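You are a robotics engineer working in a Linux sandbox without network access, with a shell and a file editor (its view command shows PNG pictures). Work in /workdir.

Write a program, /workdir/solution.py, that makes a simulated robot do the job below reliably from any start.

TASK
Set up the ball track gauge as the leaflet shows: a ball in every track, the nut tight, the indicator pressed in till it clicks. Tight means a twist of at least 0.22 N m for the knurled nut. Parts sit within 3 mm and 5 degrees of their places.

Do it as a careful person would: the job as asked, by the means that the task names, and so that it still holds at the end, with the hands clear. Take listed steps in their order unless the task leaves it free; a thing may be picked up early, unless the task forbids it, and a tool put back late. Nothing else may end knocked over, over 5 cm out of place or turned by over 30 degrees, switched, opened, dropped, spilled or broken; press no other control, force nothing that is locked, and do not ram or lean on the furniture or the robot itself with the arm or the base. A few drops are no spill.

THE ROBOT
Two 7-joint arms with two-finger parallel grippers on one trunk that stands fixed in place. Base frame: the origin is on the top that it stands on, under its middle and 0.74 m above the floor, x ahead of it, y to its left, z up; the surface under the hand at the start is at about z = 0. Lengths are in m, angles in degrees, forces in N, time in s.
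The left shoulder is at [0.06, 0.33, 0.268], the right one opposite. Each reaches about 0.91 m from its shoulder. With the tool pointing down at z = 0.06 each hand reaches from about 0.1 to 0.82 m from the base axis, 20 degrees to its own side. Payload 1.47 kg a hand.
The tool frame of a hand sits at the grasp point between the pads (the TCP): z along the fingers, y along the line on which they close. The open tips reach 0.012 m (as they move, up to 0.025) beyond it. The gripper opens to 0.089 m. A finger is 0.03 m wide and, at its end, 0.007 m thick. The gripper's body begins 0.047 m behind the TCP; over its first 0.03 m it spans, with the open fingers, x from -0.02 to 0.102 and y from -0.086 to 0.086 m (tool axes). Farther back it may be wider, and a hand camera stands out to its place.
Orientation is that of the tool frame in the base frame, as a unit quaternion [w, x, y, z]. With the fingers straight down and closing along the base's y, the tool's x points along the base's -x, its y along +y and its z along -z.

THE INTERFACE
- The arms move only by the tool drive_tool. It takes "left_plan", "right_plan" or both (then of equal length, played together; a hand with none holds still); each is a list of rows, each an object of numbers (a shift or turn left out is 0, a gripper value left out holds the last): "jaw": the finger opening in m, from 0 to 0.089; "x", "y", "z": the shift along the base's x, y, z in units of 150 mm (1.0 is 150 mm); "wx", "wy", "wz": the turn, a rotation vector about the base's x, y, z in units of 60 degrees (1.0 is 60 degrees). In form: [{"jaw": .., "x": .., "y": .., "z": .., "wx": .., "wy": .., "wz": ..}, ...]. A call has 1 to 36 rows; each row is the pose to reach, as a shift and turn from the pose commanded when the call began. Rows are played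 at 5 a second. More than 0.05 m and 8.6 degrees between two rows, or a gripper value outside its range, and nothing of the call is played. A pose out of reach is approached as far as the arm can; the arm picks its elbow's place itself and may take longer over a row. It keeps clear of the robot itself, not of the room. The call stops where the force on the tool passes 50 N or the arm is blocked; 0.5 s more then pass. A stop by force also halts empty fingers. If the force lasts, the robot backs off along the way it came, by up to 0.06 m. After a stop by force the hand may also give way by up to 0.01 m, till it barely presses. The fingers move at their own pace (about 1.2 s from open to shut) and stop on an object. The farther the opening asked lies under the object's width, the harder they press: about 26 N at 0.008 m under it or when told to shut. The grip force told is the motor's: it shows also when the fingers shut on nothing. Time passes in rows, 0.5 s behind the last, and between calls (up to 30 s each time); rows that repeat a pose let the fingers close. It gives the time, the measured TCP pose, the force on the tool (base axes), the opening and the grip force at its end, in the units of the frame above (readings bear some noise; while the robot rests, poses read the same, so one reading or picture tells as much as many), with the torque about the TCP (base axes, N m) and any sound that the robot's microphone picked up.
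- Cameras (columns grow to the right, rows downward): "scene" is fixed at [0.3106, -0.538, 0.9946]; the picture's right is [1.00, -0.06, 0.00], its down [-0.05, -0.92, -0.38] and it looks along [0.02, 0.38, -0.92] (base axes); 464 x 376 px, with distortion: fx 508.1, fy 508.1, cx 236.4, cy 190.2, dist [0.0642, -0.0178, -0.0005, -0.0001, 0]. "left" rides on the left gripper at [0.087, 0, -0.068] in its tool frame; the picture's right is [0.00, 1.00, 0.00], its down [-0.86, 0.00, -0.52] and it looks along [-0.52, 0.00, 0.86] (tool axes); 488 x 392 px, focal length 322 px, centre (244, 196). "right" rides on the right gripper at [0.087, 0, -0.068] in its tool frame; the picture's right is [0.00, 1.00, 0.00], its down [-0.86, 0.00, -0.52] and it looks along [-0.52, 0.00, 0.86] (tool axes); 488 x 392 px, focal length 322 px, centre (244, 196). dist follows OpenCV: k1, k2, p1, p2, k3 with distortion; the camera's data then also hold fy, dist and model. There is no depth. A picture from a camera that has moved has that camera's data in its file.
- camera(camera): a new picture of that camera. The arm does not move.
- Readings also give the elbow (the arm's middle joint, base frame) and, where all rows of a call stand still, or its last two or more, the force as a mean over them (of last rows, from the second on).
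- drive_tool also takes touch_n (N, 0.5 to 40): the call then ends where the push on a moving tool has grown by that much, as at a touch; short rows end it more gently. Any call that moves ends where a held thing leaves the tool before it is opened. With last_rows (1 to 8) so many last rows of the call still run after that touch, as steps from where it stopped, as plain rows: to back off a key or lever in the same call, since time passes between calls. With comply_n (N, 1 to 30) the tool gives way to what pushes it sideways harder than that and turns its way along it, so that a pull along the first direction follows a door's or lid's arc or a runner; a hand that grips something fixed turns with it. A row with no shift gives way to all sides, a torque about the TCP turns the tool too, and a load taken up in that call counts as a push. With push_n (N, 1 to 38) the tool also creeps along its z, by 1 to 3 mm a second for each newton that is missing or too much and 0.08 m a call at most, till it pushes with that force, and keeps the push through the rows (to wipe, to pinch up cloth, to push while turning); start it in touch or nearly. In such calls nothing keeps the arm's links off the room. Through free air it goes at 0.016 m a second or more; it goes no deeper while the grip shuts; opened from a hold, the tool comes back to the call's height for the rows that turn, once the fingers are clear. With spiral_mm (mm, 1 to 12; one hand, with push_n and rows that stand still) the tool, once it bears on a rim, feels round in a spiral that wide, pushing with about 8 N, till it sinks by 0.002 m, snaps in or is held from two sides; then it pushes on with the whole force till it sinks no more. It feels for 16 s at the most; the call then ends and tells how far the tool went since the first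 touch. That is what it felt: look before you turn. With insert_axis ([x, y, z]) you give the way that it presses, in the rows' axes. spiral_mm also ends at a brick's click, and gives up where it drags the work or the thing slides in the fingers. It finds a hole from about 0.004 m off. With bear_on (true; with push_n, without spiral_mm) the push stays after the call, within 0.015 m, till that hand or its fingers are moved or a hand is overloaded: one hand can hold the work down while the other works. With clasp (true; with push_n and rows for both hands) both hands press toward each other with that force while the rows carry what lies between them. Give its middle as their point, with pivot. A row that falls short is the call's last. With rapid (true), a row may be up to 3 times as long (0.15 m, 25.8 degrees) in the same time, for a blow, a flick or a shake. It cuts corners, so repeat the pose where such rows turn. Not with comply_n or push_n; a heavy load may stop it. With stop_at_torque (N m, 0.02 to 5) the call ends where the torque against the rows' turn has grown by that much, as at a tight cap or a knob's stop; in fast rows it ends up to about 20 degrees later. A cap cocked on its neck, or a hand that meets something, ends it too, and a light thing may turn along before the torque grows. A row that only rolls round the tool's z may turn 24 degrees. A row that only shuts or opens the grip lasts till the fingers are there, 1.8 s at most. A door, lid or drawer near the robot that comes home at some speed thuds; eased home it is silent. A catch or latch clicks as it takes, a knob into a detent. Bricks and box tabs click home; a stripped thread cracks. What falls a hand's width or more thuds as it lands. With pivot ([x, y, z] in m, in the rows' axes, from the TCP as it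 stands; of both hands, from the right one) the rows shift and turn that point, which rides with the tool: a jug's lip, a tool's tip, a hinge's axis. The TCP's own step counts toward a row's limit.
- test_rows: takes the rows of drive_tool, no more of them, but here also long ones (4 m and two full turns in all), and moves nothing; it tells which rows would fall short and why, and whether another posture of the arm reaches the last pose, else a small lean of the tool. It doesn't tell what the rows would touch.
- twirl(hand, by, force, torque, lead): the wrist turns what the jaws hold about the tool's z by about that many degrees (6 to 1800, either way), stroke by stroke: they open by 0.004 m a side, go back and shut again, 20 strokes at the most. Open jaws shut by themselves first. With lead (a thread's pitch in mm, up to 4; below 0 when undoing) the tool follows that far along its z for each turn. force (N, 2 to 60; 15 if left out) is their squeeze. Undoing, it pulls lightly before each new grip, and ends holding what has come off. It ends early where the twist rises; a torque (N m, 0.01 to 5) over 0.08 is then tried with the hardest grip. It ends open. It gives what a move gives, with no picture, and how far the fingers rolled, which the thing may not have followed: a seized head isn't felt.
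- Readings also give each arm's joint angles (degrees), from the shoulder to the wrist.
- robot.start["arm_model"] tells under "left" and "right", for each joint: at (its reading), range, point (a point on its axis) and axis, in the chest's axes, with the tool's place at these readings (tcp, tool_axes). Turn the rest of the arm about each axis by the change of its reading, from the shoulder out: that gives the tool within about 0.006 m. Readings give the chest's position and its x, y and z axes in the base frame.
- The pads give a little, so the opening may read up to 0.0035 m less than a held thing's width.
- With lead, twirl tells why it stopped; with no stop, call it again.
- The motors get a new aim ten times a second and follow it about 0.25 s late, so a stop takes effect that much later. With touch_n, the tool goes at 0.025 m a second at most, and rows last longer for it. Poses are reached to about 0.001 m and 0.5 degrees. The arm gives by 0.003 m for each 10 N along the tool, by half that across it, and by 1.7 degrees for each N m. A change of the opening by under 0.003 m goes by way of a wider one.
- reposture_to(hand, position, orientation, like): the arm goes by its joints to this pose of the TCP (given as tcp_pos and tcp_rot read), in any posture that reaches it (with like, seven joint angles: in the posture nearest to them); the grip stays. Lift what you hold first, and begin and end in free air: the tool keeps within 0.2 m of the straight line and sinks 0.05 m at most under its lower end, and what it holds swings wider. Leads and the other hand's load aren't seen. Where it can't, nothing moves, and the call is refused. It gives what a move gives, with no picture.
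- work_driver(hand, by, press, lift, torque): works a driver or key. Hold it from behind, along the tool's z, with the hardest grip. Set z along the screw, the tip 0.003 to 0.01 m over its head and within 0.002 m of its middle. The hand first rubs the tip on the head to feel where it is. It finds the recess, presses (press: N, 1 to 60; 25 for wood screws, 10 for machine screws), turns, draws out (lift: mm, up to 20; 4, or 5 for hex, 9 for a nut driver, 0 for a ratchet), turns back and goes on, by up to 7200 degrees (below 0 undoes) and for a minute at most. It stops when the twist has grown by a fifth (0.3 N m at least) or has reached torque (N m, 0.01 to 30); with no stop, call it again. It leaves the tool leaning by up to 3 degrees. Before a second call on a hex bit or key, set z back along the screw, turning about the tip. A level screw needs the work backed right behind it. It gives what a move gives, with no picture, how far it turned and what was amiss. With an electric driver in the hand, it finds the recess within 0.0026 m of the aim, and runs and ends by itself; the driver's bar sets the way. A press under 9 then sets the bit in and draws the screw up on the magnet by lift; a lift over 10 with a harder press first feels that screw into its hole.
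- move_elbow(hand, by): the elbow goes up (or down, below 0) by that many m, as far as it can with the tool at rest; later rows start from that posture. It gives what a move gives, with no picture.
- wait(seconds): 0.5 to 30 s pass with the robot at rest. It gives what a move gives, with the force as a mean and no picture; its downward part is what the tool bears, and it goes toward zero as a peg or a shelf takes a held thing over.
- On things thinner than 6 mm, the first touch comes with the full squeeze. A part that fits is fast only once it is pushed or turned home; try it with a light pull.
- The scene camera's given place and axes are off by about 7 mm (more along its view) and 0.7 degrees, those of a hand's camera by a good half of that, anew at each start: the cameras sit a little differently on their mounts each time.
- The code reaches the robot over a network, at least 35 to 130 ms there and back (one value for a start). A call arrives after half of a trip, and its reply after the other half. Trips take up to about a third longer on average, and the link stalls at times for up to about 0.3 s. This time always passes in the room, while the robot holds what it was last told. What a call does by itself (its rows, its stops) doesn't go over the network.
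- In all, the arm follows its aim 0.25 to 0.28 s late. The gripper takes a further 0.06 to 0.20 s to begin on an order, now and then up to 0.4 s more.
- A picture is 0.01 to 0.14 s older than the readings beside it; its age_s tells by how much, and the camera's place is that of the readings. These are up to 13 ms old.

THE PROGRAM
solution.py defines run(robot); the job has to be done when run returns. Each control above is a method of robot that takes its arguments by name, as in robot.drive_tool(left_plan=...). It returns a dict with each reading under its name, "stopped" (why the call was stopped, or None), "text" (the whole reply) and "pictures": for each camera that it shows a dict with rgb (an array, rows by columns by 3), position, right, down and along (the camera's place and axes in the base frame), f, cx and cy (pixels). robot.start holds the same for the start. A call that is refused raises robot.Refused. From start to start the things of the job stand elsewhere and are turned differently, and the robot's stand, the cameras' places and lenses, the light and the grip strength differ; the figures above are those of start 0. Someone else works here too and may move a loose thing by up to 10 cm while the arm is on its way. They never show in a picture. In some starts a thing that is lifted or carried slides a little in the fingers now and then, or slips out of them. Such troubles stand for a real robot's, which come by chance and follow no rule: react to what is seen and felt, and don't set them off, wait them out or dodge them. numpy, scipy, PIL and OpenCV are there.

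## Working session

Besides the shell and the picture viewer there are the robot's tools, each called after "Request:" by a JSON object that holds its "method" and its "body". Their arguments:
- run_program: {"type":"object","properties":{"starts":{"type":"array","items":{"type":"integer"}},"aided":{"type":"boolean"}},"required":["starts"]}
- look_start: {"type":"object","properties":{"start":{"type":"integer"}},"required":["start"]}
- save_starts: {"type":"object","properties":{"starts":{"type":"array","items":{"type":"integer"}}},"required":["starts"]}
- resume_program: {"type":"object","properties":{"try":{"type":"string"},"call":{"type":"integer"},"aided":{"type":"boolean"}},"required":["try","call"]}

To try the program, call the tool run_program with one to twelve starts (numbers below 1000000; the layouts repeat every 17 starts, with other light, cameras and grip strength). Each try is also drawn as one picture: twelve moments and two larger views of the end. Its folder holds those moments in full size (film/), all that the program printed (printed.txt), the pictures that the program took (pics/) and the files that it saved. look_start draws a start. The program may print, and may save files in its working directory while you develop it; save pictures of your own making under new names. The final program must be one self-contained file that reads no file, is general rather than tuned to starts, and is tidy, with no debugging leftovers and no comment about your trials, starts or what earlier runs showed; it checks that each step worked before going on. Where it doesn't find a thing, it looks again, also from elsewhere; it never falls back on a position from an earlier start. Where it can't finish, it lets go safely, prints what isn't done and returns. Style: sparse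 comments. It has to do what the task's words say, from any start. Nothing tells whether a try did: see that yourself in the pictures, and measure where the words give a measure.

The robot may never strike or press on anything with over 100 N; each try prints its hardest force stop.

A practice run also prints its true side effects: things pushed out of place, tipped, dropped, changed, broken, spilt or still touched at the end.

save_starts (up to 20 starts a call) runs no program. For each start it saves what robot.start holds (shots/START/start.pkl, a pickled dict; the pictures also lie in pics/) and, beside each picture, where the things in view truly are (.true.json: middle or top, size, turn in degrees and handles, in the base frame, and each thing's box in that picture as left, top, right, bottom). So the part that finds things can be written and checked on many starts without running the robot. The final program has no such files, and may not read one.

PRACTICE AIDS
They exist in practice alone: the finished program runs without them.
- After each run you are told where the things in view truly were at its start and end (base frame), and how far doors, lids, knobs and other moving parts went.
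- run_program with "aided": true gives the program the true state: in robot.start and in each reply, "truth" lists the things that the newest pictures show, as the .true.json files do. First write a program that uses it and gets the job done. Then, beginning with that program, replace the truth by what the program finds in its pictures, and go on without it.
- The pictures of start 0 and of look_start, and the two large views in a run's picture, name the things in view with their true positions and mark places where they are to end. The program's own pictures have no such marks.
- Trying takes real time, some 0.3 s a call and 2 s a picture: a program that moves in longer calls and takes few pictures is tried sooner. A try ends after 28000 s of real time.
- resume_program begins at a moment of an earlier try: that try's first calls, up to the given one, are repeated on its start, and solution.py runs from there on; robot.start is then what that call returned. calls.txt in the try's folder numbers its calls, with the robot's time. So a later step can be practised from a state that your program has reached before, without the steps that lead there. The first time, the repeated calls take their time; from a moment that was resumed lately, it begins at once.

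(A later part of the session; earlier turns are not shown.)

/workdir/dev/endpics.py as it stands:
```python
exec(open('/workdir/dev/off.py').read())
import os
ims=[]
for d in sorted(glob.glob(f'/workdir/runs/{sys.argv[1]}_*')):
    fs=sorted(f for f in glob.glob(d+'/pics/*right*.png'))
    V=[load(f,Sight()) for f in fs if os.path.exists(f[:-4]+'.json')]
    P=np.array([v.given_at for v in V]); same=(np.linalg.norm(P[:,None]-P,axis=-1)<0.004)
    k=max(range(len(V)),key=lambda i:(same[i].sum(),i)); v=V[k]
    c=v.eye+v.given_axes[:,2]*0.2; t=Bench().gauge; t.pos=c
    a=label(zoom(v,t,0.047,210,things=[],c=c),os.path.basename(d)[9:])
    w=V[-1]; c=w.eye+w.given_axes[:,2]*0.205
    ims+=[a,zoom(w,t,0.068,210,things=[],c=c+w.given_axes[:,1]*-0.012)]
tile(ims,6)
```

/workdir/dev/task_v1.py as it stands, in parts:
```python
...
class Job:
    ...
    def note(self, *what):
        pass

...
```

View /workdir/view/a.png

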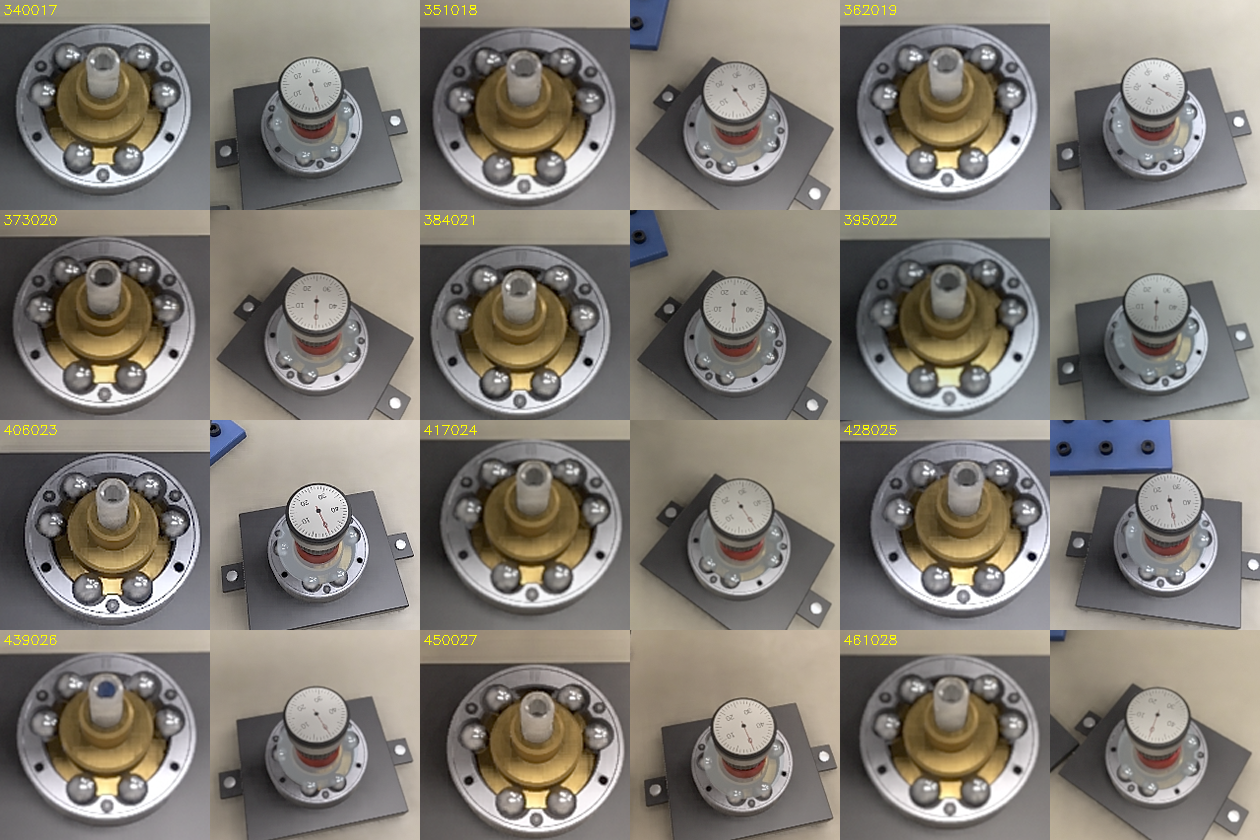

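Request:
{"method": "run_program", "body": {"starts": [510007,680009,765011,850013,935015]}}

```text
start 510007: the program ran to its end; ended at 582 s after 214 calls; force stops 0; side effects: none; picture: runs/038_start510007/film.png
truly, at the start (base frame, m): gauge cone middle [0.148, -0.192, 0.023], turned -135.0 degrees; steel ball middle [0.268, -0.291, 0.025], turned -110.0 degrees; steel ball middle [0.307, -0.305, 0.025], turned -110.0 degrees; steel ball middle [0.347, -0.319, 0.025], turned -110.0 degrees; steel ball middle [0.282, -0.252, 0.025], turned -110.0 degrees; steel ball middle [0.322, -0.266, 0.025], turned -110.0 degrees; steel ball middle [0.361, -0.28, 0.025], turned -110.0 degrees; ball cover middle [0.159, 0.075, 0.011], turned -172.0 degrees; knurled nut middle [0.195, -0.082, 0.008], turned -154.0 degrees; round indicator middle [0.493, -0.152, 0.031], turned -65.0 degrees; ball stand middle [0.314, -0.285, 0.01], turned -20.0 degrees; leaflet middle [0.579, 0.009, 0.133], turned -47.0 degrees; indicator stand middle [0.493, -0.152, 0.013], turned -65.0 degrees
truly, at the end (base frame, m): gauge cone middle [0.323, -0.154, 0.041], turned -144.0 degrees; steel ball middle [0.34, -0.176, 0.04], turned -141.0 degrees; steel ball middle [0.295, -0.157, 0.04], turned -85.0 degrees; steel ball middle [0.334, -0.127, 0.04], turned -69.0 degrees; steel ball middle [0.32, -0.181, 0.04], turned -45.0 degrees; steel ball middle [0.301, -0.136, 0.04], turned -99.0 degrees; steel ball middle [0.349, -0.143, 0.04], turned -107.0 degrees; ball cover middle [0.324, -0.154, 0.058], turned 144.0 degrees; knurled nut middle [0.323, -0.153, 0.077], turned -94.0 degrees; round indicator middle [0.323, -0.153, 0.093], turned -53.0 degrees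; ball stand middle [0.314, -0.285, 0.01], turned -20.0 degrees
the cover slipped out of the fingers; trying again
The gauge is set up.

start 680009: the program ran to its end; ended at 495 s after 188 calls; force stops 0; side effects: none; picture: runs/038_start680009/film.png
truly, at the start (base frame, m): gauge cone middle [0.17, -0.141, 0.023], turned 145.0 degrees; steel ball middle [0.245, -0.313, 0.025], turned 153.0 degrees; steel ball middle [0.226, -0.35, 0.025], turned 153.0 degrees; steel ball middle [0.207, -0.387, 0.025], turned 153.0 degrees; steel ball middle [0.282, -0.332, 0.025], turned 153.0 degrees; steel ball middle [0.263, -0.369, 0.025], turned 153.0 degrees; steel ball middle [0.244, -0.406, 0.025], turned 153.0 degrees; ball cover middle [0.251, 0.012, 0.011], turned -146.0 degrees; knurled nut middle [0.149, 0.074, 0.008], turned -164.0 degrees; round indicator middle [0.364, -0.313, 0.031], turned -90.0 degrees; leaflet middle [0.535, -0.132, 0.133], turned -88.0 degrees; indicator stand middle [0.364, -0.313, 0.013], turned -90.0 degrees
truly, at the end (base frame, m): gauge cone middle [0.27, -0.187, 0.041], turned 108.0 degrees; steel ball middle [0.266, -0.215, 0.04], turned -118.0 degrees; steel ball middle [0.247, -0.17, 0.04], turned 113.0 degrees; steel ball middle [0.296, -0.176, 0.04], turned -157.0 degrees; steel ball middle [0.247, -0.204, 0.04], turned -139.0 degrees; steel ball middle [0.266, -0.159, 0.04], turned -68.0 degrees; steel ball middle [0.296, -0.198, 0.04], turned 132.0 degrees; ball cover middle [0.271, -0.187, 0.058], turned -179.0 degrees; knurled nut middle [0.27, -0.187, 0.077], turned -124.0 degrees; round indicator middle [0.27, -0.187, 0.093], turned -59.0 degrees; ball stand middle [0.245, -0.36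, 0.01], turned -117.0 degrees; indicator stand middle [0.364, -0.314, 0.013], turned -90.0 degrees
The gauge is set up.

start 765011: the program ran to its end; ended at 497 s after 184 calls; force stops 0; side effects: none; picture: runs/038_start765011/film.png
truly, at the start (base frame, m): gauge cone middle [0.173, -0.19, 0.023], turned -121.0 degrees; steel ball middle [0.282, -0.315, 0.025], turned -149.0 degrees; steel ball middle [0.303, -0.351, 0.025], turned -149.0 degrees; steel ball middle [0.325, -0.387, 0.025], turned -149.0 degrees; steel ball middle [0.318, -0.293, 0.025], turned -149.0 degrees; steel ball middle [0.34, -0.33, 0.025], turned -149.0 degrees; steel ball middle [0.361, -0.366, 0.025], turned -149.0 degrees; ball cover middle [0.114, 0.021, 0.011], turned -138.0 degrees; knurled nut middle [0.148, -0.086, 0.008], turned -103.0 degrees; round indicator middle [0.508, -0.221, 0.031], turned -64.0 degrees; leaflet middle [0.578, -0.03, 0.133], turned -43.0 degrees; indicator stand middle [0.508, -0.221, 0.013], turned -64.0 degrees; ball stand middle [0.322, -0.34, 0.01], turned -59.0 degrees
truly, at the end (base frame, m): gauge cone middle [0.323, -0.154, 0.041], turned -140.0 degrees; steel ball middle [0.34, -0.176, 0.04], turned 180.0 degrees; steel ball middle [0.295, -0.157, 0.04], turned -143.0 degrees; steel ball middle [0.334, -0.127, 0.04], turned -82.0 degrees; steel ball middle [0.319, -0.181, 0.04], turned -62.0 degrees; steel ball middle [0.301, -0.136, 0.04], turned -171.0 degrees; ball cover middle [0.323, -0.154, 0.058], turned -176.0 degrees; knurled nut middle [0.323, -0.153, 0.077], turned -51.0 degrees; round indicator middle [0.323, -0.153, 0.093], turned -43.0 degrees; ball stand middle [0.322, -0.34, 0.01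], turned -59.0 degrees
The gauge is set up.

start 850013: the program ran to its end; ended at 495 s after 184 calls; force stops 0; side effects: none; picture: runs/038_start850013/film.png
truly, at the start (base frame, m): gauge cone middle [0.215, -0.045, 0.023], turned 168.0 degrees; steel ball middle [0.174, -0.321, 0.025], turned -174.0 degrees; steel ball middle [0.178, -0.362, 0.025], turned -174.0 degrees; steel ball middle [0.183, -0.404, 0.025], turned -174.0 degrees; steel ball middle [0.216, -0.316, 0.025], turned -174.0 degrees; steel ball middle [0.22, -0.358, 0.025], turned -174.0 degrees; steel ball middle [0.225, -0.4, 0.025], turned -174.0 degrees; ball cover middle [0.181, 0.081, 0.011], turned 154.0 degrees; knurled nut middle [0.095, 0.064, 0.008], turned 149.0 degrees; round indicator middle [0.408, -0.384, 0.031], turned -90.0 degrees; leaflet middle [0.52, -0.115, 0.133], turned -88.0 degrees; ball stand middle [0.199, -0.36, 0.01], turned -84.0 degrees; indicator stand middle [0.408, -0.384, 0.013], turned -90.0 degrees
truly, at the end (base frame, m): gauge cone middle [0.27, -0.187, 0.041], turned 143.0 degrees; steel ball middle [0.267, -0.215, 0.04], turned -85.0 degrees; steel ball middle [0.248, -0.17, 0.04], turned 173.0 degrees; steel ball middle [0.296, -0.176, 0.04], turned -94.0 degrees; steel ball middle [0.248, -0.204, 0.04], turned -122.0 degrees; steel ball middle [0.266, -0.159, 0.04], turned -67.0 degrees; steel ball middle [0.296, -0.198, 0.04], turned 155.0 degrees; ball cover middle [0.271, -0.188, 0.058], turned 113.0 degrees; knurled nut middle [0.27, -0.187, 0.077], turned -175.0 degrees; round indicator middle [0.27, -0.187, 0.093], turned -46.0 degrees; ball stand middle [0.199, -0.36, 0.01], turned -84.0 degrees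; indicator stand middle [0.408, -0.384, 0.013], turned -90.0 degrees
The gauge is set up.

start 935015: the program ran to its end; ended at 483 s after 186 calls; force stops 0; side effects: none; picture: runs/038_start935015/film.png
truly, at the start (base frame, m): gauge cone middle [0.135, -0.13, 0.023], turned 166.0 degrees; steel ball middle [0.215, -0.329, 0.025], turned 179.0 degrees; steel ball middle [0.214, -0.371, 0.025], turned 179.0 degrees; steel ball middle [0.213, -0.413, 0.025], turned 179.0 degrees; steel ball middle [0.257, -0.33, 0.025], turned 179.0 degrees; steel ball middle [0.256, -0.372, 0.025], turned 179.0 degrees; steel ball middle [0.255, -0.414, 0.025], turned 179.0 degrees; ball cover middle [0.321, 0.092, 0.011], turned -155.0 degrees; knurled nut middle [0.228, 0.02, 0.008], turned 173.0 degrees; round indicator middle [0.37, -0.321, 0.031], turned -110.0 degrees; leaflet middle [0.55, -0.104, 0.133], turned -96.0 degrees
truly, at the end (base frame, m): gauge cone middle [0.27, -0.187, 0.041], turned 135.0 degrees; steel ball middle [0.266, -0.215, 0.04], turned -62.0 degrees; steel ball middle [0.247, -0.17, 0.04], turned 159.0 degrees; steel ball middle [0.296, -0.176, 0.04], turned -140.0 degrees; steel ball middle [0.247, -0.204, 0.04], turned -119.0 degrees; steel ball middle [0.266, -0.159, 0.04], turned -70.0 degrees; steel ball middle [0.296, -0.198, 0.04], turned 161.0 degrees; ball cover middle [0.271, -0.188, 0.058], turned 180.0 degrees; knurled nut middle [0.27, -0.187, 0.077], turned -129.0 degrees; round indicator middle [0.27, -0.187, 0.093], turned -78.0 degrees; ball stand middle [0.235, -0.371, 0.01], turned -91.0 degrees; indicator stand middle [0.369, -0.321, 0.013], turned -110.0 degrees
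The gauge is set up.
```

```bash
cd /workdir; python3 dev/endpics.py 038; cmp solution.py dev/final_v1.py && cmp solution.py runs/038_start935015/solution.py && echo same; grep -c "note(\|pickle\|truth" solution.py; wc -l solution.py; cat runs/03[78]_*/printed.txt | sort | uniq -c
```

```text
same
0
1212 solution.py
     17 The gauge is set up.
      2 the cone is not where it was; trying again
      2 the cover slipped out of the fingers; trying again
      1 the nut is not where it was; trying again
```

View /workdir/view/a.png

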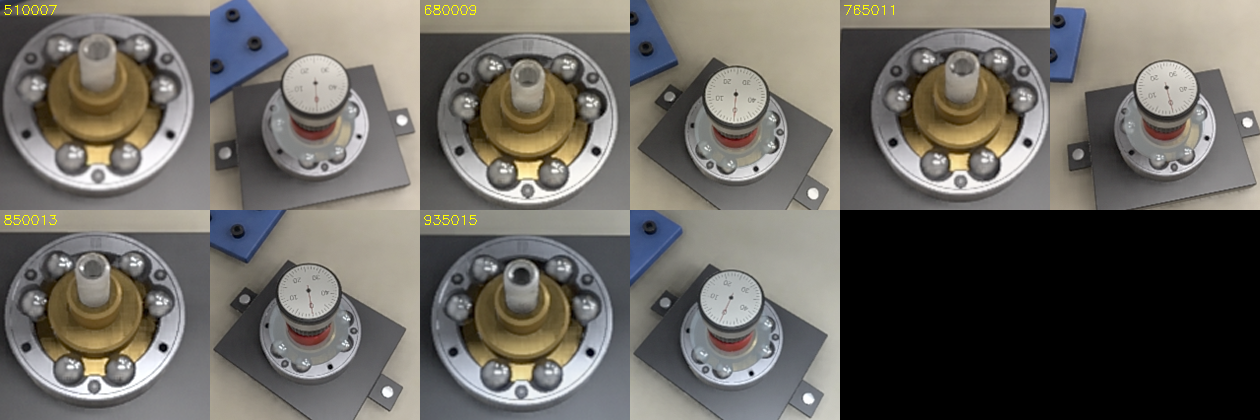

